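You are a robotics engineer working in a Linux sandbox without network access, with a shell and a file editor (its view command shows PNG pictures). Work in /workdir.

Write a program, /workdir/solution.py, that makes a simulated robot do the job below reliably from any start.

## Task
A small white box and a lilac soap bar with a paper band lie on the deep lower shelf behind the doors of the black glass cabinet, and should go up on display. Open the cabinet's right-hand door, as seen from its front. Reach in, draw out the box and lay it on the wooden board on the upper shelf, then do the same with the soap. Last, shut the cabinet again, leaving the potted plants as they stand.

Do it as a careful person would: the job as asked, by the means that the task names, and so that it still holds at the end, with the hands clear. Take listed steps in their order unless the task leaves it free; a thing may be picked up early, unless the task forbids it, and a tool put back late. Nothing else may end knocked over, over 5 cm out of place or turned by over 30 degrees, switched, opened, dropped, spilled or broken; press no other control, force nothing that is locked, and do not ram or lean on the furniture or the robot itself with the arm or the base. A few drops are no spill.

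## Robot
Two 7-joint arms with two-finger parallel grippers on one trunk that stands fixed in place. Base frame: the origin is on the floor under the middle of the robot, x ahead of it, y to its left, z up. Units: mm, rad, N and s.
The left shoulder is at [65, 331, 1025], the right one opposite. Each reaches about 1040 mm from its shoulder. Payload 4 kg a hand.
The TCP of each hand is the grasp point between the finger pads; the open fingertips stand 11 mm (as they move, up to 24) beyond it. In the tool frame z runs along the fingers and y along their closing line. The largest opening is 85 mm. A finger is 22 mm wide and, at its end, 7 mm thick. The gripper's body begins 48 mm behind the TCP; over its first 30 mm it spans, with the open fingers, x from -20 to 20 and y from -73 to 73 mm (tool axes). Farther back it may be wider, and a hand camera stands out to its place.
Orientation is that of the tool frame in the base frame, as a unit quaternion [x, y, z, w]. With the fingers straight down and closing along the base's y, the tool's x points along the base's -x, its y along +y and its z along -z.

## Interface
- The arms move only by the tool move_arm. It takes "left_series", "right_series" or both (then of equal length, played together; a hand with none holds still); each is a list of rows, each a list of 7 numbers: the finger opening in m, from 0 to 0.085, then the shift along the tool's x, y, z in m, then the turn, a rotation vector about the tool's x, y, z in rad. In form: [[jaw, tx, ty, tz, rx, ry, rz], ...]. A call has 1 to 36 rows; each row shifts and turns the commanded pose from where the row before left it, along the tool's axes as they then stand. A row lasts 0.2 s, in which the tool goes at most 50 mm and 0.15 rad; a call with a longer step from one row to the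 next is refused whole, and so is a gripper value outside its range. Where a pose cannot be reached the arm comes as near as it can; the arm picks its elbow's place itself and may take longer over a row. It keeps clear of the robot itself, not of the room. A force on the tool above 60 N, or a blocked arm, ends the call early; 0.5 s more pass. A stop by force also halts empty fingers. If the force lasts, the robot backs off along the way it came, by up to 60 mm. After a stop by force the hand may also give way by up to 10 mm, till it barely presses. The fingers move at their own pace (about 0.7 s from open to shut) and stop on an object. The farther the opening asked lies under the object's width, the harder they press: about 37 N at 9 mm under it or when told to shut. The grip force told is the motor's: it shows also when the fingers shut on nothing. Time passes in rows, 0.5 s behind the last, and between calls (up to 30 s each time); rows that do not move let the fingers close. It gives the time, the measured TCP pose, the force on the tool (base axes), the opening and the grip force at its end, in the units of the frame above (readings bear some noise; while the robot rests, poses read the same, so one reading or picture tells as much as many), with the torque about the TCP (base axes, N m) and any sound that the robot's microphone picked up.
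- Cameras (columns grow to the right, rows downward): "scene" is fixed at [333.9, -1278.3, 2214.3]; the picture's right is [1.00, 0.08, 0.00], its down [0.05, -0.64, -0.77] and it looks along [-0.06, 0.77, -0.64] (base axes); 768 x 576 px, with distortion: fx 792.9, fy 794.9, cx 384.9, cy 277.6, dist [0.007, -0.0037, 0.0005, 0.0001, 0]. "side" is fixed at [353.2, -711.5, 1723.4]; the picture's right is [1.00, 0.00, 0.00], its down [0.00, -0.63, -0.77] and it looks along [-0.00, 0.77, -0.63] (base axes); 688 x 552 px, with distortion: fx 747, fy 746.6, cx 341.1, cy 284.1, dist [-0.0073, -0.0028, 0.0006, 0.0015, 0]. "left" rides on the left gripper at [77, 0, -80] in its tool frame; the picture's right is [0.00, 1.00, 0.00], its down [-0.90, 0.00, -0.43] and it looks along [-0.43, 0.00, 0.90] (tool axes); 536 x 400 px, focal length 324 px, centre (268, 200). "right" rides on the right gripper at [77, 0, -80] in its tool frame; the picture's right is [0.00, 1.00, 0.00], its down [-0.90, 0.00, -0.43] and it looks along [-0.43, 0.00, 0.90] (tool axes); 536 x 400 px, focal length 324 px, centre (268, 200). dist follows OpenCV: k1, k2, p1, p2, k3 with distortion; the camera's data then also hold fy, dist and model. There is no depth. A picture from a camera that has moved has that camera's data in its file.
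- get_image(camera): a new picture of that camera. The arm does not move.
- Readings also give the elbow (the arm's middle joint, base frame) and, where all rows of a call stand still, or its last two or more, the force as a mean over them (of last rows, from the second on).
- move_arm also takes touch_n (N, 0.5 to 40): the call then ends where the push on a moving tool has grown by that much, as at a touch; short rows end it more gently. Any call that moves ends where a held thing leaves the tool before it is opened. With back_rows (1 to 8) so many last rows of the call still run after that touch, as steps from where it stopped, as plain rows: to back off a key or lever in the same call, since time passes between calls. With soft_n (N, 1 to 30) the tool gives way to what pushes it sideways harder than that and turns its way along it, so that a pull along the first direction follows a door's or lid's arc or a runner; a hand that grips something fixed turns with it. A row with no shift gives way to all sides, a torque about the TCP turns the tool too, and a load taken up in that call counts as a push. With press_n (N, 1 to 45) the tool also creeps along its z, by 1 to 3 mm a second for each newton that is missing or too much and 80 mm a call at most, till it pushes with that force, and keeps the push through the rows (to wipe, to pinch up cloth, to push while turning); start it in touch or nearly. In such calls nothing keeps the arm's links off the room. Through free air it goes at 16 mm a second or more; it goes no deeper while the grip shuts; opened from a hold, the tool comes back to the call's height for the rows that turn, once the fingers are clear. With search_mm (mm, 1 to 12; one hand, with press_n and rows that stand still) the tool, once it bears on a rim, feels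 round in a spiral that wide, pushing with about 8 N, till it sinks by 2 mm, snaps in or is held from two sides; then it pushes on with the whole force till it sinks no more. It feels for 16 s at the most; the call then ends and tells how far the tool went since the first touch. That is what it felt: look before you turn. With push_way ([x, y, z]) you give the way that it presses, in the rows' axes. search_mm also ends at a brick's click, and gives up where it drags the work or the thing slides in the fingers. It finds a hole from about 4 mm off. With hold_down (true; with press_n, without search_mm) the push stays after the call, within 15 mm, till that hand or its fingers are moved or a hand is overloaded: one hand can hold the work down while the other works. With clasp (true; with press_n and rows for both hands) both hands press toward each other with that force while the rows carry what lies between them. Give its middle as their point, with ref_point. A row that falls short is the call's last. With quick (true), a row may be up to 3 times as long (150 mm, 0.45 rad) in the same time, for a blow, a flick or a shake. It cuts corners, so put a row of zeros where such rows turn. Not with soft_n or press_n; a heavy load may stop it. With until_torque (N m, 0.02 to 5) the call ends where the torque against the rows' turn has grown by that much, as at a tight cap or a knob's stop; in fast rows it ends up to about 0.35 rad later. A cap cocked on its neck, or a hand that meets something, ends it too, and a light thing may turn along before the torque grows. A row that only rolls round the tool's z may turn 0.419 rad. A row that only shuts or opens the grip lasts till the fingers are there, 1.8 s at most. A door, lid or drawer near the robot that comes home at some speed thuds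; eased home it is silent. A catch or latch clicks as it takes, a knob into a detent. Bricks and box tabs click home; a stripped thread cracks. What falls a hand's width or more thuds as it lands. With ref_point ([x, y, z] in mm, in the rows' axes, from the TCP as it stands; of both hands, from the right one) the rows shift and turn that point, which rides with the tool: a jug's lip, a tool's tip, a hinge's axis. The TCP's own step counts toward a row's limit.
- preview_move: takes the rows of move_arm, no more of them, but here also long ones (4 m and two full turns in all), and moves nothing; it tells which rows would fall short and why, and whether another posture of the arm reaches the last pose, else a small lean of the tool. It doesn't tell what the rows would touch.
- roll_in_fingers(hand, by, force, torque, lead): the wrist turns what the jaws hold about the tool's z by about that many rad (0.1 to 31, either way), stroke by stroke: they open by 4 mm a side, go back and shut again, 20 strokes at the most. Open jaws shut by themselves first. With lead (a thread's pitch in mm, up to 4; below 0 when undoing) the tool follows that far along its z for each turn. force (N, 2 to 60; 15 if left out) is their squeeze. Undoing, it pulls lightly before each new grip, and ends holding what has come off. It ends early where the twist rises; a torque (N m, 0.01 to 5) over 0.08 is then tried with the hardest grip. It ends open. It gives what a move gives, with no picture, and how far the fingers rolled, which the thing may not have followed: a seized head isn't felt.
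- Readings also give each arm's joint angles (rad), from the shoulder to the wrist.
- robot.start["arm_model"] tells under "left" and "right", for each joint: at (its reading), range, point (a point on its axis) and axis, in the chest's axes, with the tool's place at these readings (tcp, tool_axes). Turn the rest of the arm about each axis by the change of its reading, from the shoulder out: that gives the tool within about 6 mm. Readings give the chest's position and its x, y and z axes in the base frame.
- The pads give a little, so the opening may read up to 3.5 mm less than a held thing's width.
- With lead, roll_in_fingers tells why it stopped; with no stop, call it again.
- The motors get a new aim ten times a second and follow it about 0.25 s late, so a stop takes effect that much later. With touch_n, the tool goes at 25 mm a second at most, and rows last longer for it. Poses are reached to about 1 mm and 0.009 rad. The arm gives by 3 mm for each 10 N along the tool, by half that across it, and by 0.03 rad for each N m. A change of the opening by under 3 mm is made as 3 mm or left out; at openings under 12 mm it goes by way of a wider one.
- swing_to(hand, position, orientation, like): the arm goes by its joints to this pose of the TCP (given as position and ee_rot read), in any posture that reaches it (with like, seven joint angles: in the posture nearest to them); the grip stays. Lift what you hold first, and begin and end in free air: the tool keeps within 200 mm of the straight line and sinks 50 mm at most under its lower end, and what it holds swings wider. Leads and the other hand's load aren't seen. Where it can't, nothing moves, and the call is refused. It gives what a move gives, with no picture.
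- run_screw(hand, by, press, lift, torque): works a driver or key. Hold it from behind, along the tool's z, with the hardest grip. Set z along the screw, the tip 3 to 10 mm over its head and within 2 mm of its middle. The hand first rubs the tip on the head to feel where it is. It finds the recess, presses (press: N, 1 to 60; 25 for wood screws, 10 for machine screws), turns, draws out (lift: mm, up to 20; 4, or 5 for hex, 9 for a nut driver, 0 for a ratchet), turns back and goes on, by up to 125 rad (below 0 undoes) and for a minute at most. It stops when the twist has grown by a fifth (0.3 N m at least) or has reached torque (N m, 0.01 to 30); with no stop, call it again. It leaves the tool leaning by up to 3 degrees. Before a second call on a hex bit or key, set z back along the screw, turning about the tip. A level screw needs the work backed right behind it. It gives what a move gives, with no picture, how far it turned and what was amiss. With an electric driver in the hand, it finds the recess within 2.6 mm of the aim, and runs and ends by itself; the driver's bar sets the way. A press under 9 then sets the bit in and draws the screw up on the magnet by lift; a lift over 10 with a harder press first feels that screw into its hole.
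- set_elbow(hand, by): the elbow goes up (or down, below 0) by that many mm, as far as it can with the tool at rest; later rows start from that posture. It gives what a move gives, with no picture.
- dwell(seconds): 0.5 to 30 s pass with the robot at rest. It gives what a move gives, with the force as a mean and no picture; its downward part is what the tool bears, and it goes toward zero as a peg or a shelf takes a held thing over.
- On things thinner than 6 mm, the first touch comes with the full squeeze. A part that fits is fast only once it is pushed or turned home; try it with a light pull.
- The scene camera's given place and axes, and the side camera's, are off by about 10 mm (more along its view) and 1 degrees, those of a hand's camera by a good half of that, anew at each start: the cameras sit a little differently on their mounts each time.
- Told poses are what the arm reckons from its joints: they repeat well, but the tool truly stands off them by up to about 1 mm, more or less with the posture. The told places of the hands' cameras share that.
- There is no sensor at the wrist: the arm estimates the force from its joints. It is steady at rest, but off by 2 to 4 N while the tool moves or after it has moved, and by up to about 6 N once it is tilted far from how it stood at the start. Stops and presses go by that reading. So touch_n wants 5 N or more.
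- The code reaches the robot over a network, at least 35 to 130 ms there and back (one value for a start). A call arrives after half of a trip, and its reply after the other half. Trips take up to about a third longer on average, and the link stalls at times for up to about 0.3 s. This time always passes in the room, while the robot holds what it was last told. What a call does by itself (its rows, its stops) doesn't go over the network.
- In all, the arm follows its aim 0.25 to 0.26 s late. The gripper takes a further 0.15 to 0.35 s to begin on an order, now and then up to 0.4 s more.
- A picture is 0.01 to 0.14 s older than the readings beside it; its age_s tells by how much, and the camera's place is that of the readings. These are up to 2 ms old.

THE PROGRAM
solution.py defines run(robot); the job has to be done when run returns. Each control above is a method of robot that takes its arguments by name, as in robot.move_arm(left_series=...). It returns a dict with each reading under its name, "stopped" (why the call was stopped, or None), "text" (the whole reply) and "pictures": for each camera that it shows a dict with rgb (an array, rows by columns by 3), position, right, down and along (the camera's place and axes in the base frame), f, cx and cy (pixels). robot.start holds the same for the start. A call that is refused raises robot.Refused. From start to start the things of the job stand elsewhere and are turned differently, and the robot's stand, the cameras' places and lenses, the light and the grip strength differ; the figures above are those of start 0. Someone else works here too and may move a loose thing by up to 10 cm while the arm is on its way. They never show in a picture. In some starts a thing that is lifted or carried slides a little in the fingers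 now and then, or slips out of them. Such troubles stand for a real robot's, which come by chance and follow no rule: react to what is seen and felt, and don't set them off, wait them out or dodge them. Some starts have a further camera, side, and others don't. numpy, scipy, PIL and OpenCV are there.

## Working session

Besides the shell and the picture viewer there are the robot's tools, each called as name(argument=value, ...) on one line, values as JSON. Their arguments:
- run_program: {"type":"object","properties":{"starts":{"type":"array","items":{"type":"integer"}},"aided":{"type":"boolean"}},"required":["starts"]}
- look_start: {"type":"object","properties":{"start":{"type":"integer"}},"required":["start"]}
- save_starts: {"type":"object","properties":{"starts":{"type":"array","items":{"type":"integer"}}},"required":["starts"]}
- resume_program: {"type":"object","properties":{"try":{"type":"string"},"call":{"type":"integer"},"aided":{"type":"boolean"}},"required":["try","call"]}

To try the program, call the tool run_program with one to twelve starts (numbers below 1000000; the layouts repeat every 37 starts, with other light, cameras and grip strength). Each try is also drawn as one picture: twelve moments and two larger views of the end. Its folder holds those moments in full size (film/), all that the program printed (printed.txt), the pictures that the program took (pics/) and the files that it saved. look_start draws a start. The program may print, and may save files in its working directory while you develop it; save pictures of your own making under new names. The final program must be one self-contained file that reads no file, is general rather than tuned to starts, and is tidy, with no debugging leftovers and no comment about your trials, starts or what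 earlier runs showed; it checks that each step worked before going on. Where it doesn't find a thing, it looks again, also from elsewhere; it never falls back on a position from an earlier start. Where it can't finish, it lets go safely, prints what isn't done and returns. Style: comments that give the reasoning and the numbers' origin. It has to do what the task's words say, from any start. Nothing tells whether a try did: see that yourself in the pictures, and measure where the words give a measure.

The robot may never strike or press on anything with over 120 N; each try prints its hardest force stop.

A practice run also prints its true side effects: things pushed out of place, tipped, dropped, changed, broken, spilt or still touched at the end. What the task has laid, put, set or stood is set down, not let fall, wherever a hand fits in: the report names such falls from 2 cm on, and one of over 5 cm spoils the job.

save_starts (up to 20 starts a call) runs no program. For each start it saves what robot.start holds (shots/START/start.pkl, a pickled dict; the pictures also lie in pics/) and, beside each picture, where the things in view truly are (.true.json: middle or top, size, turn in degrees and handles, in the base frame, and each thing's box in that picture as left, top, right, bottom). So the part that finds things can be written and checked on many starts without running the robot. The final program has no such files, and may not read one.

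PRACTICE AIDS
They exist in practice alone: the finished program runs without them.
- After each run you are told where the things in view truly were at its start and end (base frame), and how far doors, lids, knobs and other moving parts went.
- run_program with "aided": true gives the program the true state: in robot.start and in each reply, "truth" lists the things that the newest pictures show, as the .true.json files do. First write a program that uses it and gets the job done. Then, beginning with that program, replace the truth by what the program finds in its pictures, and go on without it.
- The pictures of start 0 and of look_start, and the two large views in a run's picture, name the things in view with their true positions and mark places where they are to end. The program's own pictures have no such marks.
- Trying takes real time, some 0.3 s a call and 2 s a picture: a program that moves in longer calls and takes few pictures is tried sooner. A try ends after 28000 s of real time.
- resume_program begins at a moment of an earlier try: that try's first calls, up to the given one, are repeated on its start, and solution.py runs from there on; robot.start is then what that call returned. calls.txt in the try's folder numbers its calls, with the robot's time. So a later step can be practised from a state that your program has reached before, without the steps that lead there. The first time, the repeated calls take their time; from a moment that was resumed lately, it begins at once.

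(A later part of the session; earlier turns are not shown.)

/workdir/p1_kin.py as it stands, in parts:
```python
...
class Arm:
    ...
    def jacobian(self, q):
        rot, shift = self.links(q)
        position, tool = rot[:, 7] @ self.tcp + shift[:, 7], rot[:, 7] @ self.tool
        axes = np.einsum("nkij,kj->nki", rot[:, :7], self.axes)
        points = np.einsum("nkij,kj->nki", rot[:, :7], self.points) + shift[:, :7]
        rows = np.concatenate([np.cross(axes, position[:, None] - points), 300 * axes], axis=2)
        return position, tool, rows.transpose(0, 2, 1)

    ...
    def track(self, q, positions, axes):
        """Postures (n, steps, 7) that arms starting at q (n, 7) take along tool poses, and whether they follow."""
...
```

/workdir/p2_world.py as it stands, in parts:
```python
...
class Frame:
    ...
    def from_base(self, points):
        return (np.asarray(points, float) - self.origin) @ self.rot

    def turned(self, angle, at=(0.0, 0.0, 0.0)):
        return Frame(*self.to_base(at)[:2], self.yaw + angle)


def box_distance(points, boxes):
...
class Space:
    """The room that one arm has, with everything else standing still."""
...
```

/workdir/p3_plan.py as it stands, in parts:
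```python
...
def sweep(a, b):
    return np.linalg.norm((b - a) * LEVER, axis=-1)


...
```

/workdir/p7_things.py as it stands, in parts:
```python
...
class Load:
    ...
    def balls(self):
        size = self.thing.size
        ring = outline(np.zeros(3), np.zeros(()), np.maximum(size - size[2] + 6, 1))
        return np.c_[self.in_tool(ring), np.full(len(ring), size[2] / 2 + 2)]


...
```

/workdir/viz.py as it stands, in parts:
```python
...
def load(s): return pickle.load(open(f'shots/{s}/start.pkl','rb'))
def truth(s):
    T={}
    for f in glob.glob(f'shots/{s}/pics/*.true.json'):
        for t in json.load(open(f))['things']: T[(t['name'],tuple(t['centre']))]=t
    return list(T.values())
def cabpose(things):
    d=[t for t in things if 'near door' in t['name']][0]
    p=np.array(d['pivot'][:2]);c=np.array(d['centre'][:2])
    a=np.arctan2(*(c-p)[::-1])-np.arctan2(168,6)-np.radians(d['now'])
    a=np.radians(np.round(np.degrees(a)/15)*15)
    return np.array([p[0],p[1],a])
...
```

```bash
cd /workdir && cat p8_shelf.py
```

```text
from p7_things import *

LOWER_VIEWS = [(90, 170, 860), (-30, 170, 850), (50, 100, 850), (50, 240, 850)]
UPPER_VIEWS = [(-30, 180, 1175), (50, 150, 1165), (-50, 110, 1190), (-20, 250, 1190)]
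HOVER = 32.0


def on_tool(points, positions, axes):
    return points @ np.swapaxes(axes, -1, -2) + positions[..., None, :]


class Draws(dict):
    """Random choices, thinned out together."""

    __getattr__, __setattr__ = dict.__getitem__, dict.__setitem__

    def keep(self, which):
        return Draws({name: values[which] for name, values in self.items()})

    def best(self, count):
        return self.keep(np.argsort(self.cost)[:count])


class Strokes(Watcher):
    """Draws the hand's strokes in the cabinet's frame at random, and weighs them."""

    def in_base(self, positions, axes):
        return self.cabinet.to_base(positions), self.cabinet.rot @ axes

    def heading(self, hand):
        along = self.pose(hand)[1][:, 2] @ self.cabinet.rot
        return np.arctan2(along[1], along[0])

    def front_edge(self):
        """How far out the upper shelf, or the board on it, stands."""
        return 10.0 if self.board.centre is None else min(44.0, self.board.corners()[:, 0].min())

    def hand_room(self, hand, positions, axes, opening):
        """Quick test of tool poses (n, poses): the room left for hand and wrist."""
        balls = np.array(HAND_BALLS + finger_balls(opening)[5::7] + finger_balls(opening)[6::7] + WRIST_BALLS, float)
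        at = on_tool(balls[:, :3], positions, axes)
        fixed = np.concatenate([CABINET[4:], FAR_HANDLE])
        room = np.minimum(box_distance(at, fixed), box_distance(at @ about_z(self.door), DOOR)) - balls[:, 3]
        span = np.linalg.norm(at[..., -1, :] - self.cabinet.from_base(self.arms[hand].shoulder), axis=-1)
        return np.minimum(room.min(axis=-1), np.minimum(732 - span, span - 330)).min(axis=-1)

    def free_room(self, thing, foot, points):
        """Room between points (..., n, 3) and the walls, the plants and the other things that stand above a foot."""
        room = box_distance(points, CABINET[4:][CABINET[4:, 1, 2] > foot + 5]).min(axis=-1)
        for other in self.things:
            if other is not thing and other.centre is not None and other.top > foot + 5:
                room = np.minimum(room, other.distance(points))
        return room

    def fitting(self, hand, d, positions, axes, opening):
        room = self.hand_room(hand, positions, axes, opening)
        d.cost = d.cost + 400 / np.clip(room, 1, 30)
        return d.keep(room > 9)

    def headings(self, spots):
        """Random headings for tool positions (n, 3) that put the wrist, 255 mm behind, into the doorway."""
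        wrist = self.rng.uniform(55, 280 + 0.6 * np.maximum(260 - spots[:, 0], 0))
        return np.arcsin(np.clip((spots[:, 1] - wrist) / 255, -0.9, 0.9))

    def grasps(self, hand, thing, d, most_skew):
        count = len(d.cost)
        d.across = (self.rng.random(count) < 0.35) & (thing.size[0] < 78)
        d.skew = self.rng.uniform(-most_skew, most_skew, count)
        d.heading = wrap(d.yaw - d.skew + d.across * np.pi / 2, np.pi)
        d.along = self.rng.uniform(-0.3, -0.08, count) * np.where(d.across, thing.size[1], thing.size[0])
        d.opening = np.minimum(np.where(d.across, thing.size[0], thing.size[1]) + self.rng.uniform(12, 40, count), 85.0)
        d = d.keep(np.flatnonzero(np.abs(d.centre[:, 1] - 255 * np.sin(d.heading) - 210) < 170)[:4000])
        axes = aimed(d.heading, PITCH)
        at = d.centre + level(d.heading + d.skew) * d.along[:, None] + [0, 0, GRIP_HEIGHT - thing.size[2] / 2]
        fingers = on_tool(finger_points(d.opening), at, axes)
        own, others = block_distance(fingers, d.centre, d.yaw, thing.size), self.free_room(thing, thing.foot, fingers)
        d.grasp_at = np.stack([at + [0, 0, thing.size[2] - 4] - 45 * level(d.heading), at - 25 * axes[..., 2], at, at + [0, 0, 18]], axis=1)
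        d.grasp_axes = np.stack([axes] * 4, axis=1)
        d.cost = d.cost + 2000 * d.skew ** 2 + 0.06 * (d.along + 10) ** 2 + 200 / np.clip(own, 1, 12) + 150 / np.clip(others, 1, 12)
        d = d.keep((own > 3.5) & (others > 3.0))
        return self.fitting(hand, d, d.grasp_at, d.grasp_axes, 70.0)

    def drags(self, hand, thing, count=12000):
        """Strokes that press both fingertips on a thing's top and slide it, turning it as the hand turns."""
        d, share = Draws(cost=np.zeros(count)), np.linspace(0, 1, 6)
        spot = np.c_[self.rng.uniform((110, 55), (330, 260), (count, 2)), np.full(count, thing.centre[2])]
        d.centre = thing.centre + (spot - thing.centre) * np.sqrt(self.rng.uniform(0.03, 1, (count, 1)))
        bend = self.rng.normal(0, 30, (count, 1, 3)) * [1, 1, 0] * (4 * share * (1 - share))[:, None]
        centres = thing.centre + share[:, None] * (d.centre - thing.centre)[:, None] + bend
        length = np.linalg.norm(np.diff(centres, axis=1), axis=2).sum(axis=1)
        first = self.headings(centres[:, 0])
        slant = np.abs(level(first - thing.yaw)[:, :2]) + 1e-6
        lever = np.minimum(((thing.size[1::-1] / 2 - [6.5, 9.0]) / slant).min(axis=1), 32.0)
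        most = 3.5e-4 * lever * length
        angle = np.clip(self.headings(d.centre) - first, -most, most)
        d.yaw, d.spread = wrap(thing.yaw + angle, np.pi), np.maximum(2 * lever - 7, 0)
        axes = aimed(first[:, None] + angle[:, None] * share, self.rng.choice([PITCH, 0.8 * PITCH], (count, 1)))
        tips = np.c_[np.full(count, -11.0), np.zeros(count), tip_reach(d.spread)]
        at = centres + [0, 0, thing.size[2] / 2 - 3.0] - np.einsum("nkij,nj->nki", axes, tips)
        rest = self.free_room(thing, thing.foot, outline(thing.centre, np.asarray(thing.yaw), thing.size))
        rooms = self.free_room(thing, thing.foot, outline(centres[:, 1:], thing.yaw + angle[:, None] * share[1:], thing.size))
        d.drag_at = np.concatenate([at[:, :1] + [0, 0, 18] - 30 * level(first)[:, None], at[:, :1] + [0, 0, 9], at, at[:, -1:] + [0, 0, 14]], axis=1)
        d.drag_axes = axes[:, [0, 0, 0, 1, 2, 3, 4, 5, 5]]
        d.cost = 110 + 0.2 * length + 30 * np.abs(angle) + 100 / np.clip(rooms.min(axis=1), 2, 15) + 200 / np.clip(rooms[:, -1], 2, 30)
        borne = self.board.inset(centres) > 10 if thing.foot > UPPER + 5 and self.board.centre is not None else centres[..., 0].min(axis=1) > min(90, thing.centre[0] - 1)
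        d = d.keep(np.flatnonzero((rooms.min(axis=1) > min(4.0, rest - 1)) & borne)[:6000])
        return self.fitting(hand, d, d.drag_at[:, ::2], d.drag_axes[:, ::2], 40.0)

    def doable(self, hand, d, kinds):
        """Of the draws, the cheapest whose strokes the arm can do: (cost, first kind, draw), or None."""
        found = []
        for k in np.argsort(d.cost)[thinned(len(d.cost), 60)]:
            if len(found) > 3 or found and d.cost[k] > min(f[0] for f in found):
                break
            here, way = self.joints(hand)[None], 0.0
            for kind in kinds:
                space = self.space(hand, d.opening[k] if kind == "grasp" else d.spread[k], touching=True)
                entries = self.entries(space, *self.in_base(d[kind + "_at"][k], d[kind + "_axes"][k]), 7.0)
                if len(entries) < 2:
                    break
                way += 0.02 * sweeps(entries, here).min() + 30 / len(entries)
            else:
                found.append((d.cost[k] + way, kinds[0], d.keep(k)))
        return min(found, key=lambda f: f[0], default=None)

    def next_stroke(self, hand, thing, most_skew):
        """A grasp; else a drag that leads to one; else a drag that turns the thing toward one."""
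        d = Draws(cost=np.zeros(4000), centre=np.tile(thing.centre, (4000, 1)), yaw=np.full(4000, thing.yaw))
        plans = [self.doable(hand, self.grasps(hand, thing, d, most_skew), ["grasp"])]
        if not plans[0] or plans[0][0] > 190:
            d = self.drags(hand, thing)
            plans.append(self.doable(hand, self.grasps(hand, thing, d.keep(np.tile(np.arange(len(d.cost)), 3)), 0.03), ["drag", "grasp"]))
            if not any(plans):
                d.cost = d.cost + 600 * np.abs(wrap(d.yaw, np.pi / (2 if thing.size[0] < 78 else 1))) + 0.5 * np.linalg.norm(d.centre[:, :2] - [170, 170], axis=1)
                plans.append(self.doable(hand, d, ["drag"]))
        print("  plans", [p and round(p[0]) for p in plans])  #DEV
        return min(filter(None, plans), key=lambda plan: plan[0], default=(0, None, None))[1:]

    def clear_way(self, hand, thing):
        """A drag that takes the other loose thing away from this one and from the room in front of it."""
        other = self.soap if thing is self.box else self.box
        if other.centre is None or abs(other.foot - thing.foot) > 20:
            return other, None
        d = self.drags(hand, other)
        lane = thing.centre + np.linspace(0, 1, 5)[:, None] * (np.r_[100, 170, thing.centre[2]] - thing.centre)
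        d.cost = d.cost - 2 * np.minimum(np.linalg.norm(d.centre[:, None] - lane, axis=2).min(axis=1), 140)
        plan = self.doable(hand, d, ["drag"])
        return other, plan and plan[2]

    def spots(self, load, base, count=3000):
        """Ways to lay a load wholly on a base: come in above the spot, go down, back out."""
        size = load.thing.size
        d = Draws(heading=self.rng.uniform(-1.0, 0.6, count))
        d.centre = base.centre + np.c_[self.rng.uniform(-1, 1, (count, 2)) * (base.size[:2] / 2 - 25), np.zeros(count)] @ about_z(base.yaw).T
        d.centre[:, 2], d.yaw = base.top + size[2] / 2, d.heading + load.skew
        ring, ahead, axes = outline(d.centre, d.yaw, size), level(d.heading), aimed(d.heading, PITCH)
        at = d.centre - ahead * load.middle[0] - [0, 0, load.middle[2]]
        way_in = np.concatenate([ring, ring - 50 * ahead[:, None], on_tool(finger_points(load.opening), at, axes)], axis=1)
        inset, room = base.inset(ring), self.free_room(load.thing, base.top, way_in)
        d.at = np.stack([at + [0, 0, HOVER] - 30 * ahead, at + [0, 0, HOVER], at, at + [0, 0, 18] - 55 * ahead], axis=1)
        d.axes = np.stack([axes] * 4, axis=1)
        d.cost = 250 / np.clip(inset + 2, 1, 18) + 150 / np.clip(room, 1, 18) + 0.5 * np.maximum(130 - d.centre[:, 0], 0)
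        d = d.keep((inset > 2) & (room > 4) & (d.centre[:, 0] > 100))
        return self.fitting(load.hand, d, d.at, d.axes, load.opening)

    def best_spots(self, load, base):
        """The box's spots are weighed by what they leave for the soap, too."""
        d = self.spots(load, base)
        if base is self.board and load.thing is self.box and not self.on_show(self.soap):
            later = self.spots(Load(self.soap, load.hand, False, -12.0), base).best(150)
            lane = np.stack([later.centre, later.centre - 50 * level(later.heading)], axis=1)
            spare = block_distance(lane, d.centre[:, None], d.yaw[:, None], load.thing.size)
            d.cost = d.cost + (later.cost + 4 * np.maximum(58 - spare, 0)).min(axis=1, initial=999)
        return d.best(40)

    def carries(self, load, start, heading):
        """Strokes that carry a load from near a start on the lower shelf round the glass shelf's edge, and lay it on the board."""
        d = self.best_spots(load, self.board)
        d = d.keep(np.tile(np.arange(len(d.cost)), 50))
        count = len(d.cost)
        sides = np.c_[self.rng.uniform(70, 260, (count, 2)), d.at[:, 0, 1]]
        headings = np.c_[self.rng.uniform(-1.1, 0.8, (count, 2)), d.heading]
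        ahead = load.front * np.cos(headings[:, 1]) + load.width / 2 * np.abs(np.sin(headings[:, 1]))
        out = self.rng.uniform(self.front_edge() - 8, 44, count) - ahead - 18
        blend = np.array([(1, 0, 0), (0.5, 0.5, 0), (0, 1, 0), (0, 1, 0), (0, 1, 0), (0, 1, 0), (0, 0.5, 0.5), (0, 0, 1)]).T
        depths = np.broadcast_arrays(min(start[0], 110), 25, np.minimum(out + 55, 20), out, out, out, 60, d.at[:, 0, 0])
        heights = np.broadcast_arrays(835, 900, 975, 1010, 1075, 1140, 1140, d.at[:, 0, 2])
        knots = np.stack([np.transpose(depths), sides @ blend, np.transpose(heights), headings @ blend], axis=2).repeat(2, axis=1)
        knots = (knots[:, :-2] + knots[:, 1:-1]) / 2
        at, axes = knots[..., :3], aimed(knots[..., 3], PITCH)
        ring = load.in_tool(outline(np.zeros(3), np.zeros(()), load.thing.size))
        room = self.free_room(load.thing, LOWER, on_tool(ring, at, axes)).min(axis=1)
        d.at, d.axes = np.concatenate([at, d.at], axis=1), np.concatenate([axes, d.axes], axis=1)
        d.cost = d.cost + 12 * np.abs(np.diff(headings, prepend=heading)).sum(axis=1) + 0.04 * np.abs(np.diff(sides, prepend=start[1])).sum(axis=1)
        d.cost += 400 / np.clip(room, 1, 26)
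        d = d.keep(room > 15)
        return self.fitting(load.hand, d, d.at[:, :-4], d.axes[:, :-4], load.width).best(250)

    def better_hand(self):
        d = Draws(cost=np.zeros(300))
        d.at = self.rng.uniform((200, 80, 769), (330, 240, 769), (300, 3))[:, None]
        d.at[::2, 0, 2] = BOARD_TOP + 40
        d.axes = aimed(self.rng.uniform(-0.9, 0.7, (300, 1)), PITCH)
        counts = {}
        for hand, arm in self.arms.items():
            space = self.space(hand, 60.0, np.radians(85), alone=True, touching=True)
            postures = [arm.postures(at[0], axes[0], 12) for at, axes in zip(*self.in_base(d.at, d.axes))]
            counts[hand] = sum(np.any(arm.easy(q) & (space.clearance(q) > 8)) for q in postures)
        print("coverage", counts)  #DEV
        return "right" if counts["right"] > 1.15 * counts["left"] else "left"


class Job(Strokes):
    def __init__(self, robot):
        super().__init__(robot)
        self.free_shelf = Thing("lower shelf", (220, 220, 20))
        self.free_shelf.centre = np.array([180.0, 160.0, LOWER - 10])

    def go_near(self, hand, spots):
        """Take the tool, pointing in, through places (u, v, z) of the cabinet's frame, or a little beside them."""
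        d = Draws(off=self.rng.uniform(-1, 1, (600, 3)), heading=self.rng.uniform(-1.0, 0.7, (600, 1)))
        d.at, d.axes = spots + (d.off * (10, 45, 10))[:, None], aimed(d.heading + np.zeros(len(spots)), np.radians(26))
        d.cost = 8 * (d.off ** 2).sum(axis=1) + 20 * np.abs(d.heading[:, 0] - self.heading(hand) / 2)
        d = self.fitting(hand, d, d.at, d.axes, self.jaw[hand]).best(200)
        positions, axes = self.in_base(d.at, d.axes)
        k = self.reach(self.space(hand), positions, axes, room=12.0)
        return k is not None and not (len(spots) > 1 and self.glide(hand, positions[k, 1:], axes[k, 1:], 30))

    def survey(self, hand, spot):
        """Look from a place; from above, the way down leads round the glass shelf's edge."""
        u, ways = self.front_edge() - 60, [[spot]]
        if spot[2] < UPPER < self.pose(hand)[0][2]:
            ways.insert(0, [(u, 170, 1130), (u, 170, 1000), (u, 170, 860), spot])
        if any(self.go_near(hand, np.array(way)) for way in ways):
            self.look(hand)

    def seek(self, hand, thing):
        """Look for a thing whose place is unknown, by turns on the shelf where the hand is and on the other."""
        views = [UPPER_VIEWS] if thing is self.board else [UPPER_VIEWS, LOWER_VIEWS] if self.pose(hand)[0][2] > UPPER else [LOWER_VIEWS, UPPER_VIEWS]
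        for spot in [spot for part in (slice(2), slice(2, 4)) for spots in views for spot in spots[part]]:
            if thing.centre is None:
                print("  seeking", thing.name, spot)  #DEV
                self.survey(hand, spot)
        if thing.centre is None:
            raise Stuck(f"the {thing.name} is nowhere to be seen")

    def clamp(self, hand, thing, width):
        """Shut the fingers step by step till they squeeze as hard as the thing needs."""
        self.grip(hand, width + 1.0)
        while self.squeeze(hand) < thing.squeeze - 3 and self.jaw[hand] > width - 9:
            self.grip(hand, self.jaw[hand] - max(3.2, (thing.squeeze - self.squeeze(hand)) / 3.3 + 1.7))
            self.now = self.robot.dwell(seconds=0.5)
            print("  clamp %.1f" % self.jaw[hand], self.width(hand), self.squeeze(hand))  #DEV
        return self.holds(hand, width)

    def approach(self, hand, thing, positions, axes, opening, sequels=None):
        """Go to a stroke's beginning and look again. Gives the stroke, fitted to what is seen now, or None.

        Where it can, the arm takes a posture from which it can go on through one of the sequels."""
        self.jaw[hand] = opening
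        centre, yaw, choices = thing.centre, thing.yaw, [(positions[None], axes[None])]
        if sequels and len(sequels.cost):
            link = straight((positions[-1], axes[-1]), (sequels.at[:, 0], sequels.axes[:, 0]), 50)
            choices.insert(0, [np.concatenate([first.repeat(len(last), axis=0), middle, last], axis=1)
                               for first, middle, last in zip(choices[0], link, (sequels.at, sequels.axes))])
        if all(self.reach(self.space(hand), *self.in_base(*strokes), self.space(hand, touching=True), 6.0) is None for strokes in choices):
            return None
        self.grip(hand, opening)
        self.look(hand)
        if not thing.is_near(centre, yaw, 6):
            return None
        swing = about_z(0.5 * wrap(thing.yaw - yaw, np.pi))
        return self.in_base((positions - centre) @ swing.T + thing.centre, swing @ axes)

    def drag(self, hand, thing, draw):
        print("  drag", thing.name, thing.centre.round(), round(np.degrees(thing.yaw)), "to", draw.centre.round(), round(np.degrees(draw.yaw)), "spread", draw.spread.round())  #DEV
        stroke = self.approach(hand, thing, draw.drag_at, draw.drag_axes, draw.spread)
        if stroke:
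            positions, axes = stroke
            if not self.glide(hand, positions[1:2], axes[1:2], 8, touch_n=7):
                self.glide(hand, positions[2:8], axes[2:8], 8, loaded=True)
                thing.centre, thing.yaw = draw.centre, draw.yaw
            print("   pressing", self.force(hand))  #DEV
            self.shift(hand, [0, 0, 16] - 22 * level(self.heading(hand) + self.cabinet.yaw), 10)
            self.look(hand)

    def grasp(self, hand, thing, draw):
        print("  grasp", thing.name, thing.centre.round(), round(np.degrees(thing.yaw)), "heading %.0f skew %.0f along %.0f open %.0f" % (np.degrees(draw.heading), np.degrees(draw.skew), draw.along, draw.opening), "across" * int(draw.across))  #DEV
        load = Load(thing, hand, draw.across, draw.along)
        carries = self.carries(load, draw.grasp_at[-1], draw.heading) if thing.top < UPPER and self.board.centre is not None else None
        stroke = self.approach(hand, thing, draw.grasp_at, draw.grasp_axes, draw.opening, carries)
        if stroke:
            positions, axes = stroke
            if not self.glide(hand, positions[1:3], axes[1:3], 8, touch_n=7) and self.clamp(hand, thing, load.width):
                self.held, thing.centre = load, None
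                self.glide(hand, positions[3:], axes[3:], 8)
                return True
            self.grip(hand, draw.opening)
            self.glide(hand, positions[:1], axes[:1])
            self.look(hand)
        return False

    def pick(self, hand, thing):
        for attempt in range(14):
            self.seek(hand, thing)
            kind, draw = self.next_stroke(hand, thing, np.radians(6 + attempt / 2))
            if kind == "grasp":
                if self.grasp(hand, thing, draw):
                    return
            elif kind == "drag" and attempt % 5 < 4:
                self.drag(hand, thing, draw)
            else:
                other, draw = self.clear_way(hand, thing)
                if draw:
                    self.drag(hand, other, draw)
        raise Stuck(f"the {thing.name} could not be gripped")

    def bring_over(self, load, base, carry):
        """Bring the load to just before a free spot on a base. Gives the spot, or None."""
        d = self.carries(load, self.cabinet.from_base(self.pose(load.hand)[0]), self.heading(load.hand)) if carry else self.best_spots(load, base)
        positions, axes = self.in_base(d.at, d.axes)
        rooms = np.where(np.arange(-positions.shape[1], 0) < -4, 12.0, 6.0)
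        k = self.reach(self.space(load.hand), positions, axes, self.space(load.hand, load.opening, touching=True), rooms, 18.0)
        print("  bring", carry, len(d.cost), k, "t %.1f" % self.now["t"])  #DEV
        if k is None or carry and self.glide(load.hand, positions[k, 1:-3], axes[k, 1:-3], 40):
            return None
        return d.keep(k)

    def lay(self, load, base):
        hand, thing = load.hand, load.thing
        for attempt in range(6):
            self.seek(hand, base)
            seen = base.centre, base.yaw
            spot = self.bring_over(load, base, attempt < 2 and self.pose(hand)[0][2] < UPPER - 60 < base.top)
            if spot is None:
                continue
            self.look(hand)
            if not base.is_near(*seen, 10) or self.free_room(thing, base.top, outline(spot.centre, spot.yaw, thing.size)) < 1:
                continue
            print("  lay at", spot.centre.round(), np.degrees(spot.yaw).round(), "cost", spot.cost.round(), "t %.1f" % self.now["t"])  #DEV
            (_, above, down, back), axes = self.in_base(spot.at[-4:], spot.axes[-1:])
            self.glide(hand, [above], axes, 12)
            for _ in range(2):
                if self.pose(hand)[0][2] > down[2] + 6:
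                    self.glide(hand, [down - [0, 0, 1.5]], axes, 3, touch_n=7)
                    print("  down", self.force(hand), self.pose(hand)[0] - down)  #DEV
            self.grip(hand, load.opening)
            self.held, thing.centre, thing.yaw = None, spot.centre, spot.yaw
            self.glide(hand, [back], axes, 12)
            self.look(hand)
            return
        raise Stuck(f"there is no place on the {base.name} for the {thing.name}")

    def lose_load(self):
        print("DROPPED at", self.cabinet.from_base(self.pose(self.held.hand)[0]), self.now["stopped"], self.now.get("heard"))  #DEV
        load, self.held = self.held, None
        load.thing.fallen = True
        self.grip(load.hand, 85.0)
        self.look(load.hand)

    def put_on_show(self, hand, thing):
        for _ in range(6):
            self.seek(hand, thing)
            self.seek(hand, self.board)
            if self.on_show(thing):
                return
            try:
                self.pick(hand, thing)
                print("picked", thing.name, self.now["t"])  #DEV
                self.lay(self.held, self.board)
                print("laid", thing.name, thing.centre, np.degrees(thing.yaw), self.now["t"])  #DEV
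            except Dropped:
                self.lose_load()
        raise Stuck(f"the {thing.name} doesn't stay on the board")

    def stock(self):
        self.locate()
        hand = self.better_hand()
        self.open_door(let_go=hand == "right")
        self.seek(hand, self.board)
        for thing in (self.box, self.soap):
            self.survey(hand, LOWER_VIEWS[0])
            self.put_on_show(hand, thing)
        self.survey(hand, UPPER_VIEWS[0])
        for thing in (self.box, self.soap):
            self.put_on_show(hand, thing)

    def attempt(self, step, *arguments):
        self.stops = 0
        try:
            step(*arguments)
        except Dropped:
            self.attempt(self.lose_load)
        except (Stuck, self.robot.Refused) as reason:
            print("Given up:", reason)


def run(robot, kind=Job):
    job = kind(robot)
    job.attempt(job.stock)
    if job.held:
        job.attempt(job.lay, job.held, job.free_shelf)
    if job.door > 0:
        job.attempt(job.shut_door)
    if job.at_door:
        job.attempt(job.leave_handle)
    missing = [f"the {thing.name} isn't on the board" for thing in (job.box, job.soap) if not job.on_show(thing)]
    missing += ["the door isn't shut"] * (job.door > 0)
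    print("Not done: " + "; ".join(missing) if missing else "Done: box and soap lie on the board, and the door is shut.")
    return job
```

```bash
cd /workdir && cat devjob.py fake.py t_fake.py allfake.sh; ls runs/024_start57 | head -20
```

```text
"""Practice wrapper: logs; the truth (if given) is only compared, never used."""
import pickle,time
import p8_shelf
from p8_shelf import *
from dev import true_cab,things_of
np.set_printoptions(suppress=True,linewidth=200,precision=1)
class Tap:
    def __init__(s,robot): s.r=robot;s.last=None;s.start=robot.start;s.Refused=robot.Refused
    def __getattr__(s,n): return getattr(s.r,n)
    def get_image(s,camera):
        s.last=s.r.get_image(camera=camera);return s.last
class DevJob(Job):
    jobs=[]
    def __init__(s,robot):
        super().__init__(Tap(robot));s.shots=[];s.notes=[];DevJob.jobs.append(s)
        s.true_cab=true_cab(things_of(robot.start['truth'])) if 'truth' in robot.start else None
    def place_cabinet(s,*a,**k):
        t=super().place_cabinet(*a,**k)
        if s.true_cab: print('   handle err',s.true_cab.from_base(s.cabinet.to_base(HANDLE))-HANDLE,'%.2f'%np.degrees(s.cabinet.yaw-s.true_cab.yaw))
        return t
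    def view(s,camera,picture=None):
        v=super().view(camera,picture)
        if picture is None:
            r=s.robot.last
            s.shots.append(dict(tag='view',hand=camera,pic=r['pictures'][camera],truth=things_of(r.get('truth')),pose=s.pose(camera),width=s.width(camera),eye=(v.eye,v.axes),
              held=s.held and (s.held.thing.name,s.held.middle,s.held.skew),door=s.door,cab=s.cabinet and (*s.cabinet.origin[:2],s.cabinet.yaw),q={h:s.joints(h) for h in s.arms},known={t.name:(t.centre,t.yaw,t.size) for t in s.things}))
        return v
    def note(s,thing,best,near,sure): s.notes.append((thing,best[0],sure))
    def look(s,hand):
        s.notes=[];super().look(hand);sh=s.shots[-1];sh['tag']='look';sh['after']={t.name:(t.centre,t.yaw,t.size) for t in s.things};out=[]
        T={t['name'].split()[-1]:t for t in sh['truth'] or []}
        for th,b,sure in s.notes:
            if not sure: continue
            o='%s %s %.0f o%.0f f%.2f'%(th.name,th.centre.round().astype(int),np.degrees(th.yaw),b.odds,b.found)
            if th.name in T: o+=' err %s %.0f'%((s.cabinet.to_base(th.centre)-T[th.name]['centre'])@s.cabinet.rot,np.degrees(wrap(th.yaw+s.cabinet.yaw-np.radians(T[th.name]['yaw']),np.pi)))
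            out.append(o)
        print('    #%d'%(len(s.shots)-1),' | '.join(out))
def run(robot):
    import sys
    out=sys.stdout;sys.stdout=f=open('dev.txt','w')
    try: p8_shelf.run(robot,DevJob)
    finally:
        sys.stdout=out;f.close();c=DevJob.jobs[-1]
        print(''.join(l for l in open('dev.txt') if l.startswith(('Given','Not done','Done','DROP','STOPPED')) and 'touch' not in l),end='')
        pickle.dump(c.log,open('log.pkl','wb'));pickle.dump(c.shots,open('shots.pkl','wb'))
"""Kinematic stand-in for the robot: pinv tracking, no physics."""
import viz,json
from p3_plan import *
class Fake:
    class Refused(Exception): pass
    def __init__(s,k):
        s.k=k;s.start=viz.load(k);s.start['truth']=viz.truth(k);s.now=dict(s.start);s.arms={h:Arm(s.start,h) for h in ('left','right')};s.trace=[];s.calls=0
        for h in s.arms: s.set(h,np.array(s.start[h+'_joint angles']))
        s.start=dict(s.now)
    def set(s,h,q):
        p,R=s.arms[h].pose(q);s.now[h+'_joint angles']=q;s.now[h+'_position']=p;s.now[h+'_ee_rot']=Rotation.from_matrix(R).as_quat()
        s.trace.append((h,q))
    def move_arm(s,left_series=None,right_series=None,**k):
        h='left' if left_series else 'right';rows=np.array(left_series or right_series);a=s.arms[h];q=np.array(s.now[h+'_joint angles']);p,R=a.pose(q)
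        assert len(rows)<=36 and np.linalg.norm(rows[:,1:4],axis=1).max()<=.05 and np.linalg.norm(rows[:,4:],axis=1).max()<=.15,rows
        for r in rows:
            d=R@r[1:4]*500
            for i in range(2):
                p=p+d;R=R@turn(r[4:]/2);q=a.refine(q,p,R)[0][0]
            s.set(h,q)
        s.now[h+'_width']=rows[-1,0]*1000;s.now['t']+=.2*len(rows)+.6;s.calls+=1
        return dict(s.now)
    def set_elbow(s,hand,by):
        a=s.arms[hand];q=np.array(s.now[hand+'_joint angles']);p,R=a.pose(q);z=a.elbow(q)[0,2]+by
        for i in range(400):
            if abs(a.elbow(q)[0,2]-z)<5: break
            n=np.linalg.svd(a.jacobian(q)[2][0])[2][6]
            n*=np.sign((a.elbow(q+n*.001)-a.elbow(q))[0,2]*by)
            q2,ok=a.refine(q+n*.02,p,R)
            if not ok[0] or (a.elbow(q2)-a.elbow(q))[0,2]*by<=0: break
            q=q2[0];s.set(hand,q)
        s.now['t']+=1+i*.04;s.calls+=1
        return dict(s.now)
    def preview_move(s,**k): return {}
    def get_image(s,camera): return dict(s.now)
    def dwell(s,seconds): return dict(s.now)

import lay,time
from p8_shelf import *
from dev import true_cab
class FakeJob(Job):
    """things follow the plan ideally"""
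    def __init__(s,robot):
        super().__init__(robot);s.true={};s.kinds='';s.plan_time=0;s.pending=None;s.floor=[];s.wanted=None
        for n,x in lay.layout(robot.k)[1].items(): s.true[n]=[np.array([x[0],x[1],1056. if n=='board' else 756.]),x[2]]
    def locate(s): s.cabinet=true_cab(s.robot.start['truth'])
    def view(s,*a): pass
    def place_cabinet(s,*a,**k): pass
    def sight_door(s): return True
    def look(s,hand):
        upper=s.pose(hand)[0][2]>UPPER
        for t in s.things:
            c,y=s.true[t.name]
            if s.held and t is s.held.thing or (t.centre is not None and t.name!='board' and t.centre[2]>1000) or upper!=(c[2]>1000): continue
            t.centre,t.yaw=c.copy(),y
    def approach(s,hand,thing,*a):
        r=super().approach(hand,thing,*a)
        if r is None: s.kinds+='!'
        elif s.pending: s.true[thing.name]=s.pending
        return r
    def drag(s,hand,thing,d):
        s.kinds+='d' if thing is s.wanted else 'X';s.pending=[d.centre+np.r_[s.rng.normal(0,3,2),0],d.yaw+s.rng.normal(0,.06)]
        super().drag(hand,thing,d);s.pending=None
    def grasp(s,hand,thing,d):
        s.kinds+='g';s.pending=None
        return super().grasp(hand,thing,d)
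    def lay(s,load,base):
        n=len(s.robot.trace);t=s.now['t'];super().lay(load,base)
        Q=np.array([q for h,q in s.robot.trace[n:] if h==load.hand]);p,R=s.arms[load.hand].pose(Q);c=s.cabinet.from_base(p+R@load.in_tool(np.zeros(3)))
        out=(c[:,0]<np.where(c[:,2]>UPPER,46,20))
        s.floor.append('%d/%d %.0fs tilt %.0f'%(out.sum(),len(c),s.now['t']-t,np.degrees(np.arccos(np.clip((R@aimed(0.,PITCH)[2])[:,2].min(),-1,1)))))
    def search(s,*a):
        if s.held: s.kinds+='~'
        return super().search(*a)
    def next_stroke(s,hand,thing,skew):
        t=time.time();kind,d=super().next_stroke(hand,thing,skew);s.plan_time+=time.time()-t;s.wanted=thing
        if not kind: s.kinds+='?'
        return kind,d
    def width(s,hand):
        if getattr(s,'way',None) is not None and hand=='right' and s.jaw[hand]==0 and s.cabinet.from_base(s.pose(hand)[0])[0]<10: return 8.
        return super().width(hand)
    def clamp(s,hand,thing,width): s.grip(hand,width);return True
    def holds(s,hand,width): return True
import sys,fake,time,io,contextlib,traceback
ks=[int(k) for k in sys.argv[1:] if k!='-v'] or range(37)
for k in ks:
    r=fake.Fake(k);t=time.time();buf=io.StringIO();c=None
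    try:
        with contextlib.redirect_stdout(sys.stdout if '-v' in sys.argv else buf): c=fake.run(r,fake.FakeJob)
        res=' / '.join(l[:40] for l in buf.getvalue().split('\n') if l.startswith(('Given','Not done'))) or 'ok'
    except Exception: res=' | '.join(l.strip() for l in traceback.format_exc().split('\n')[-5:] if l.strip(' ^~'))[-200:]
    o=buf.getvalue();open(f'tmp/fake{k}.txt','w').write(o)
    print(k,res,'sim %.0f'%r.now['t'],'cpu %.0f'%(time.time()-t),c and c.kinds,c and c.floor,c and (c.cabinet.from_base(c.pose('right')[0])-fake.HANDLE).round(),flush=True)
export OMP_NUM_THREADS=1
timeout 570 python3 t_fake.py $(seq 0 2 36) > tmp/fa.txt 2>&1 & timeout 570 python3 t_fake.py $(seq 1 2 36) > tmp/fb.txt 2>&1; wait; cat tmp/fa.txt tmp/fb.txt | sort -n | cut -c1-250
calls.txt
dev.txt
film
film.png
log.pkl
pics
printed.txt
shots.pkl
solution.py
```

```bash
cd /workdir && cat runs/024_start57/dev.txt | cut -c1-200; cat runs/024_start57/printed.txt | cut -c1-300 | tail -20; cat runs/024_start57/calls.txt | cut -c1-200; cat tmp/w34.py
```

```text
mount right (np.float64(0.9081632653061225), array([ 74. ,  -2.7, -70.1]))
mount left (np.float64(0.91), array([ 76.1,   5.4, -81.9]))
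cabinet [664.4   2.8   0. ] 45.03 [[371, 504], [149, 170], [8, 23], [433, 526]]
   handle err [-1.5 -1.8  0. ] 0.03
coverage {'left': np.int64(164), 'right': np.int64(96)}
  path right share 1.0 rounds 1 cost 1237 t 0.0
make way 13
  path left share 1.0 rounds 13 cost 1237 t 0.0
STOPPED stopped in row 4 (left hand): the force on the tool passed its limit at 84 N (the readings are from after the stop); the commanded pose is now the measured one [0.4 0.4 1. ]
  no path left share 1.0 goals 2 ends [-40.   9.  -1.]
  no path left share 0.7 goals 2 ends [-40.   9.  -1.]
  no path left share 0.7 goals 2 ends [-40.   9.  -1.]
  no path left share 0.5 goals 2 ends [-40.   9.  -1.]
Given up: the left arm finds no place to wait
Not done: the box isn't on the board; the soap isn't on the board
STOPPED stopped in row 4 (left hand): the force on the tool passed its limit at 84 N (the readings are from after the stop); the commanded pose is now the measured one [0.4 0.4 1. ]
Given up: the left arm finds no place to wait
Not done: the box isn't on the board; the soap isn't on the board
1 16.9 s move_arm
2 18.1 s move_arm
3 20.0 s move_arm
import sys;sys.path.insert(0,'/workdir')
import pickle,viz
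from p7_shelf import *
run=sys.argv[1];k=int(run.split('start')[1]);door=np.radians(float(sys.argv[2]))
log=pickle.load(open(f'runs/{run}/log.pkl','rb'));st=viz.load(k);cab=Frame(*viz.cabpose(viz.truth(k)))
for i,(h,b,P,A,a,stop,pose) in enumerate(log):
    if i<int(sys.argv[3]): continue
    arm=Arm(st,h);path,f=arm.track(b[None],P,A)
    sp=Space(arm,[],(np.zeros((1,3)),np.zeros(1)),24.)
    def rooms(q):
        at,r=arm.balls(q,sp.hand);o={}
        for n,fr,bs in (('cab',cab,CABINET),('fh',cab,FAR_HANDLE),('door',cab.turned(door),DOOR),('nh',cab.turned(door),NEAR_HANDLE)):
            d=box_distance(fr.from_base(at),bs)-r;o[n]=(round(float(d.min())),int(d.min(axis=0).argmin()))
        return o
    print(i,h,len(P),'end',a.round(2),cab.from_base(pose[0]).round(),'plan-end',round(sweep(a,path[0,-1])),rooms(a[None]),(stop or '')[:30])
    if len(sys.argv)>4 and i in map(int,sys.argv[4:]):
        for j in range(0,len(P),1 if len(P)<8 else 2): print('     ',j,path[0,j].round(2),cab.from_base(P[j]).round(),rooms(path[0,j][None]),np.linalg.svd(arm.jacobian(path[0,j])[2][0])[1][5].round(),round(sweep(a,path[0,j])))
```

View /workdir/runs/024_start57/film.png

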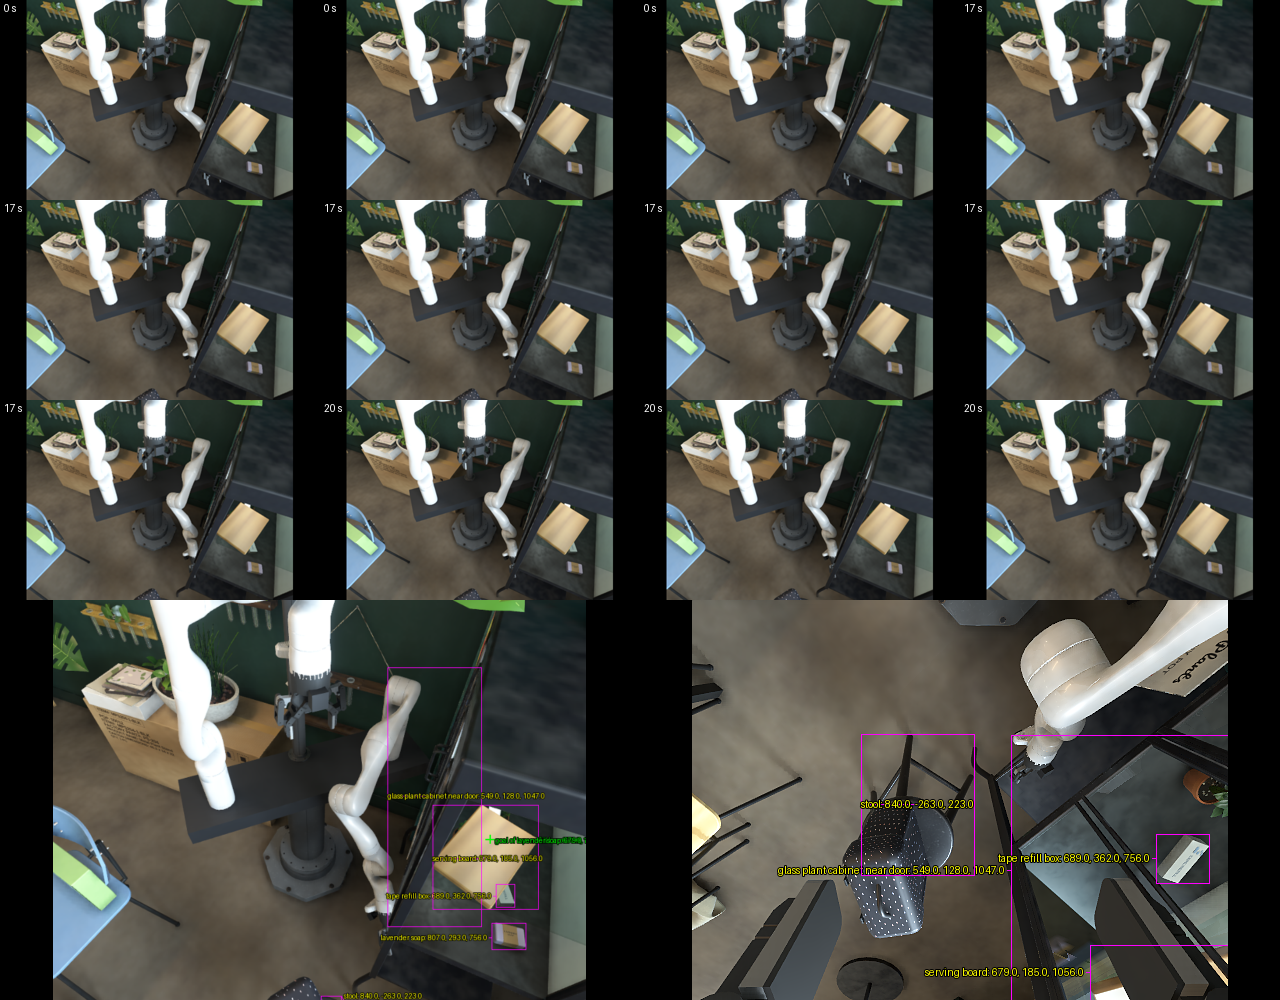

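```bash
cd /workdir && cat > tmp/w57.py <<'E'
import sys;sys.path.insert(0,'/workdir')
import pickle,viz
from p8_shelf import *
np.set_printoptions(suppress=True,linewidth=200,precision=2)
run=sys.argv[1];k=int(run.split('start')[1])%37;door=np.radians(float(sys.argv[2]))
log=pickle.load(open(f'runs/{run}/log.pkl','rb'));st=viz.load(k);cab=Frame(*viz.cabpose(viz.truth(k)))
for i,(h,b,P,A,a,stop,pose) in enumerate(log):
    if i<int(sys.argv[3]): continue
    arm=Arm(st,h);path,f=arm.track(b[None],P,A)
    sp=Space(arm,[],(np.zeros((1,3)),np.zeros(1)),85.)
    def rooms(q):
        at,r=arm.balls(q,sp.hand);o={}
        for n,fr,bs in (('cab',cab,CABINET),('fh',cab,FAR_HANDLE),('door',cab.turned(door),DOOR),('room',cab,ROOM),('trunk',Frame(0,0,0),TRUNK)):
            d=(box_distance(fr.from_base(at),bs)-r)[0]
            if n=='trunk': d[:5]=999
            j=d.argmin();o[n]=(round(float(d.min())),int(j),fr.from_base(at[0,j]).round().astype(int).tolist())
        return {n:v for n,v in o.items() if v[0]<60}
    print(i,h,len(P),'from',b,'end',a.round(2),cab.from_base(pose[0]).round(),'plan-end',round(sweep(a,path[0,-1])),rooms(a[None]),(stop or '')[:30])
    if len(sys.argv)>4 and i in map(int,sys.argv[4:]):
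        print('     start',cab.from_base(arm.pose(b)[0]).round(),rooms(b[None]))
        for j in range(0,len(P),1 if len(P)<8 else 2): print('     ',j,path[0,j].round(2),cab.from_base(P[j]).round(),rooms(path[0,j][None]),np.linalg.svd(arm.jacobian(path[0,j])[2][0])[1][5].round(),round(sweep(a,path[0,j])))
E
python3 tmp/w57.py 024_start57 0 0 0 1 2 | cut -c1-330; ls runs/024_start57/film runs/024_start57/pics
```

```text
0 left 5 from [ 0.71  1.95  0.74  1.24 -0.17 -0.81  2.03] end [ 0.83  1.89  0.47  1.26 -0.36 -0.5   1.92] [ 60.  92. 374.] plan-end 2 {'cab': (42, 46, [31, 59, 408])} 
     start [170.  49. 451.] {'cab': (-4, 22, [-31, 272, 700]), 'door': (10, 21, [-54, 272, 726])}
      0 [ 0.73  1.94  0.69  1.24 -0.21 -0.76  2.01] [156.  55. 439.] {'cab': (7, 23, [-26, 268, 671]), 'door': (22, 22, [-47, 268, 698])} 104.0 156
      1 [ 0.75  1.93  0.64  1.25 -0.25 -0.7   1.99] [140.  62. 424.] {'cab': (21, 23, [-44, 264, 669]), 'door': (36, 22, [-64, 264, 697])} 99.0 120
      2 [ 0.78  1.92  0.58  1.25 -0.29 -0.63  1.97] [117.  71. 407.] {'cab': (38, 47, [66, 52, 452]), 'door': (52, 22, [-84, 260, 697])} 94.0 79
      3 [ 0.8   1.91  0.53  1.26 -0.33 -0.57  1.94] [ 90.  81. 390.] {'cab': (36, 47, [44, 58, 438])} 90.0 39
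      4 [ 0.83  1.89  0.47  1.27 -0.36 -0.5   1.92] [ 59.  92. 374.] {'cab': (42, 46, [30, 59, 408])} 86.0 2
1 left 24 from [ 0.83  1.89  0.47  1.26 -0.36 -0.5   1.92] end [ 0.73  1.83  0.35  1.28 -0.19 -0.45  1.87] [ 41. 100. 365.] plan-end 353 {'cab': (47, 47, [10, 69, 419])} stopped in row 4 (left hand): 
     start [ 60.  92. 374.] {'cab': (42, 46, [31, 59, 408])}
      0 [ 0.85  1.88  0.41  1.27 -0.39 -0.44  1.9 ] [ 24. 104. 359.] {'cab': (51, 46, [0, 68, 393])} 83.0 107
      2 [ 0.89  1.85  0.3   1.28 -0.44 -0.32  1.86] [-49. 127. 335.] {} 78.0 136
      4 [ 0.92  1.83  0.25  1.29 -0.47 -0.28  1.83] [-93. 134. 331.] {} 77.0 163
      6 [ 1.    1.79  0.25  1.33 -0.52 -0.34  1.81] [-120.  113.  354.] {} 75.0 203
      8 [ 1.06  1.82  0.23  1.36 -0.47 -0.39  1.85] [-159.  133.  338.] {} 80.0 230
      10 [ 1.14  1.87  0.2   1.38 -0.4  -0.44  1.89] [-204.  164.  316.] {'trunk': (29, 20, [243, -12, 764])} 87.0 270
      12 [ 1.16  1.87  0.21  1.37 -0.36 -0.45  1.91] [-221.  157.  317.] {'trunk': (22, 20, [236, -17, 763])} 89.0 279
      14 [ 1.16  1.83  0.24  1.32 -0.3  -0.44  1.95] [-238.  103.  341.] {'trunk': (35, 20, [244, -31, 777])} 91.0 272
      16 [ 1.17  1.78  0.29  1.26 -0.22 -0.42  2.01] [-263.   35.  379.] {'trunk': (54, 20, [254, -50, 798])} 92.0 275
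      18 [ 1.18  1.74  0.33  1.19 -0.14 -0.4   2.07] [-288.  -28.  425.] {} 91.0 291
      20 [ 1.19  1.69  0.38  1.12 -0.05 -0.39  2.13] [-315.  -86.  477.] {'room': (55, 49, [-271, -80, 461])} 88.0 318
      22 [ 1.2   1.65  0.42  1.07  0.01 -0.37  2.18] [-336. -127.  522.] {'room': (28, 49, [-291, -127, 509])} 85.0 346
2 left 2 from [ 0.73  1.83  0.35  1.28 -0.19 -0.45  1.87] end [ 0.87  1.9   0.5   1.26 -0.43 -0.46  1.91] [ 61.  95. 375.] plan-end 37 {'cab': (43, 46, [32, 60, 408])} 
     start [ 41. 100. 365.] {'cab': (47, 47, [10, 69, 419])}
      0 [ 0.78  1.86  0.41  1.27 -0.27 -0.48  1.89] [ 51.  96. 370.] {'cab': (45, 46, [25, 62, 405])} 91.0 87
      1 [ 0.83  1.89  0.48  1.27 -0.35 -0.5   1.91] [ 60.  92. 374.] {'cab': (42, 46, [31, 59, 408])} 86.0 37
runs/024_start57/film:
00_0s.png
01_0s.png
02_0s.png
03_17s.png
04_17s.png
05_17s.png
06_17s.png
07_17s.png
08_17s.png
09_20s.png
10_20s.png
11_20s.png

runs/024_start57/pics:
000_left.json
000_left.png
000_right.json
000_right.png
000_scene.json
000_scene.png
000_side.json
000_side.png
```

```bash
cd /workdir && python3 -c "
from PIL import Image
a=Image.open('runs/024_start57/pics/000_scene.png');b=Image.open('runs/024_start57/pics/000_side.png');c=Image.open('runs/024_start57/pics/000_left.png');d=Image.open('runs/024_start57/film/09_20s.png')
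print(a.size,b.size,c.size,d.size)
W=Image.new('RGB',(1500,1150));W.paste(a,(0,0));W.paste(b,(770,0));W.paste(c,(0,580));W.paste(d,(600,580));W.save('tmp/s.png')"
```

```text
(768, 576) (688, 552) (536, 400) (640, 400)
```

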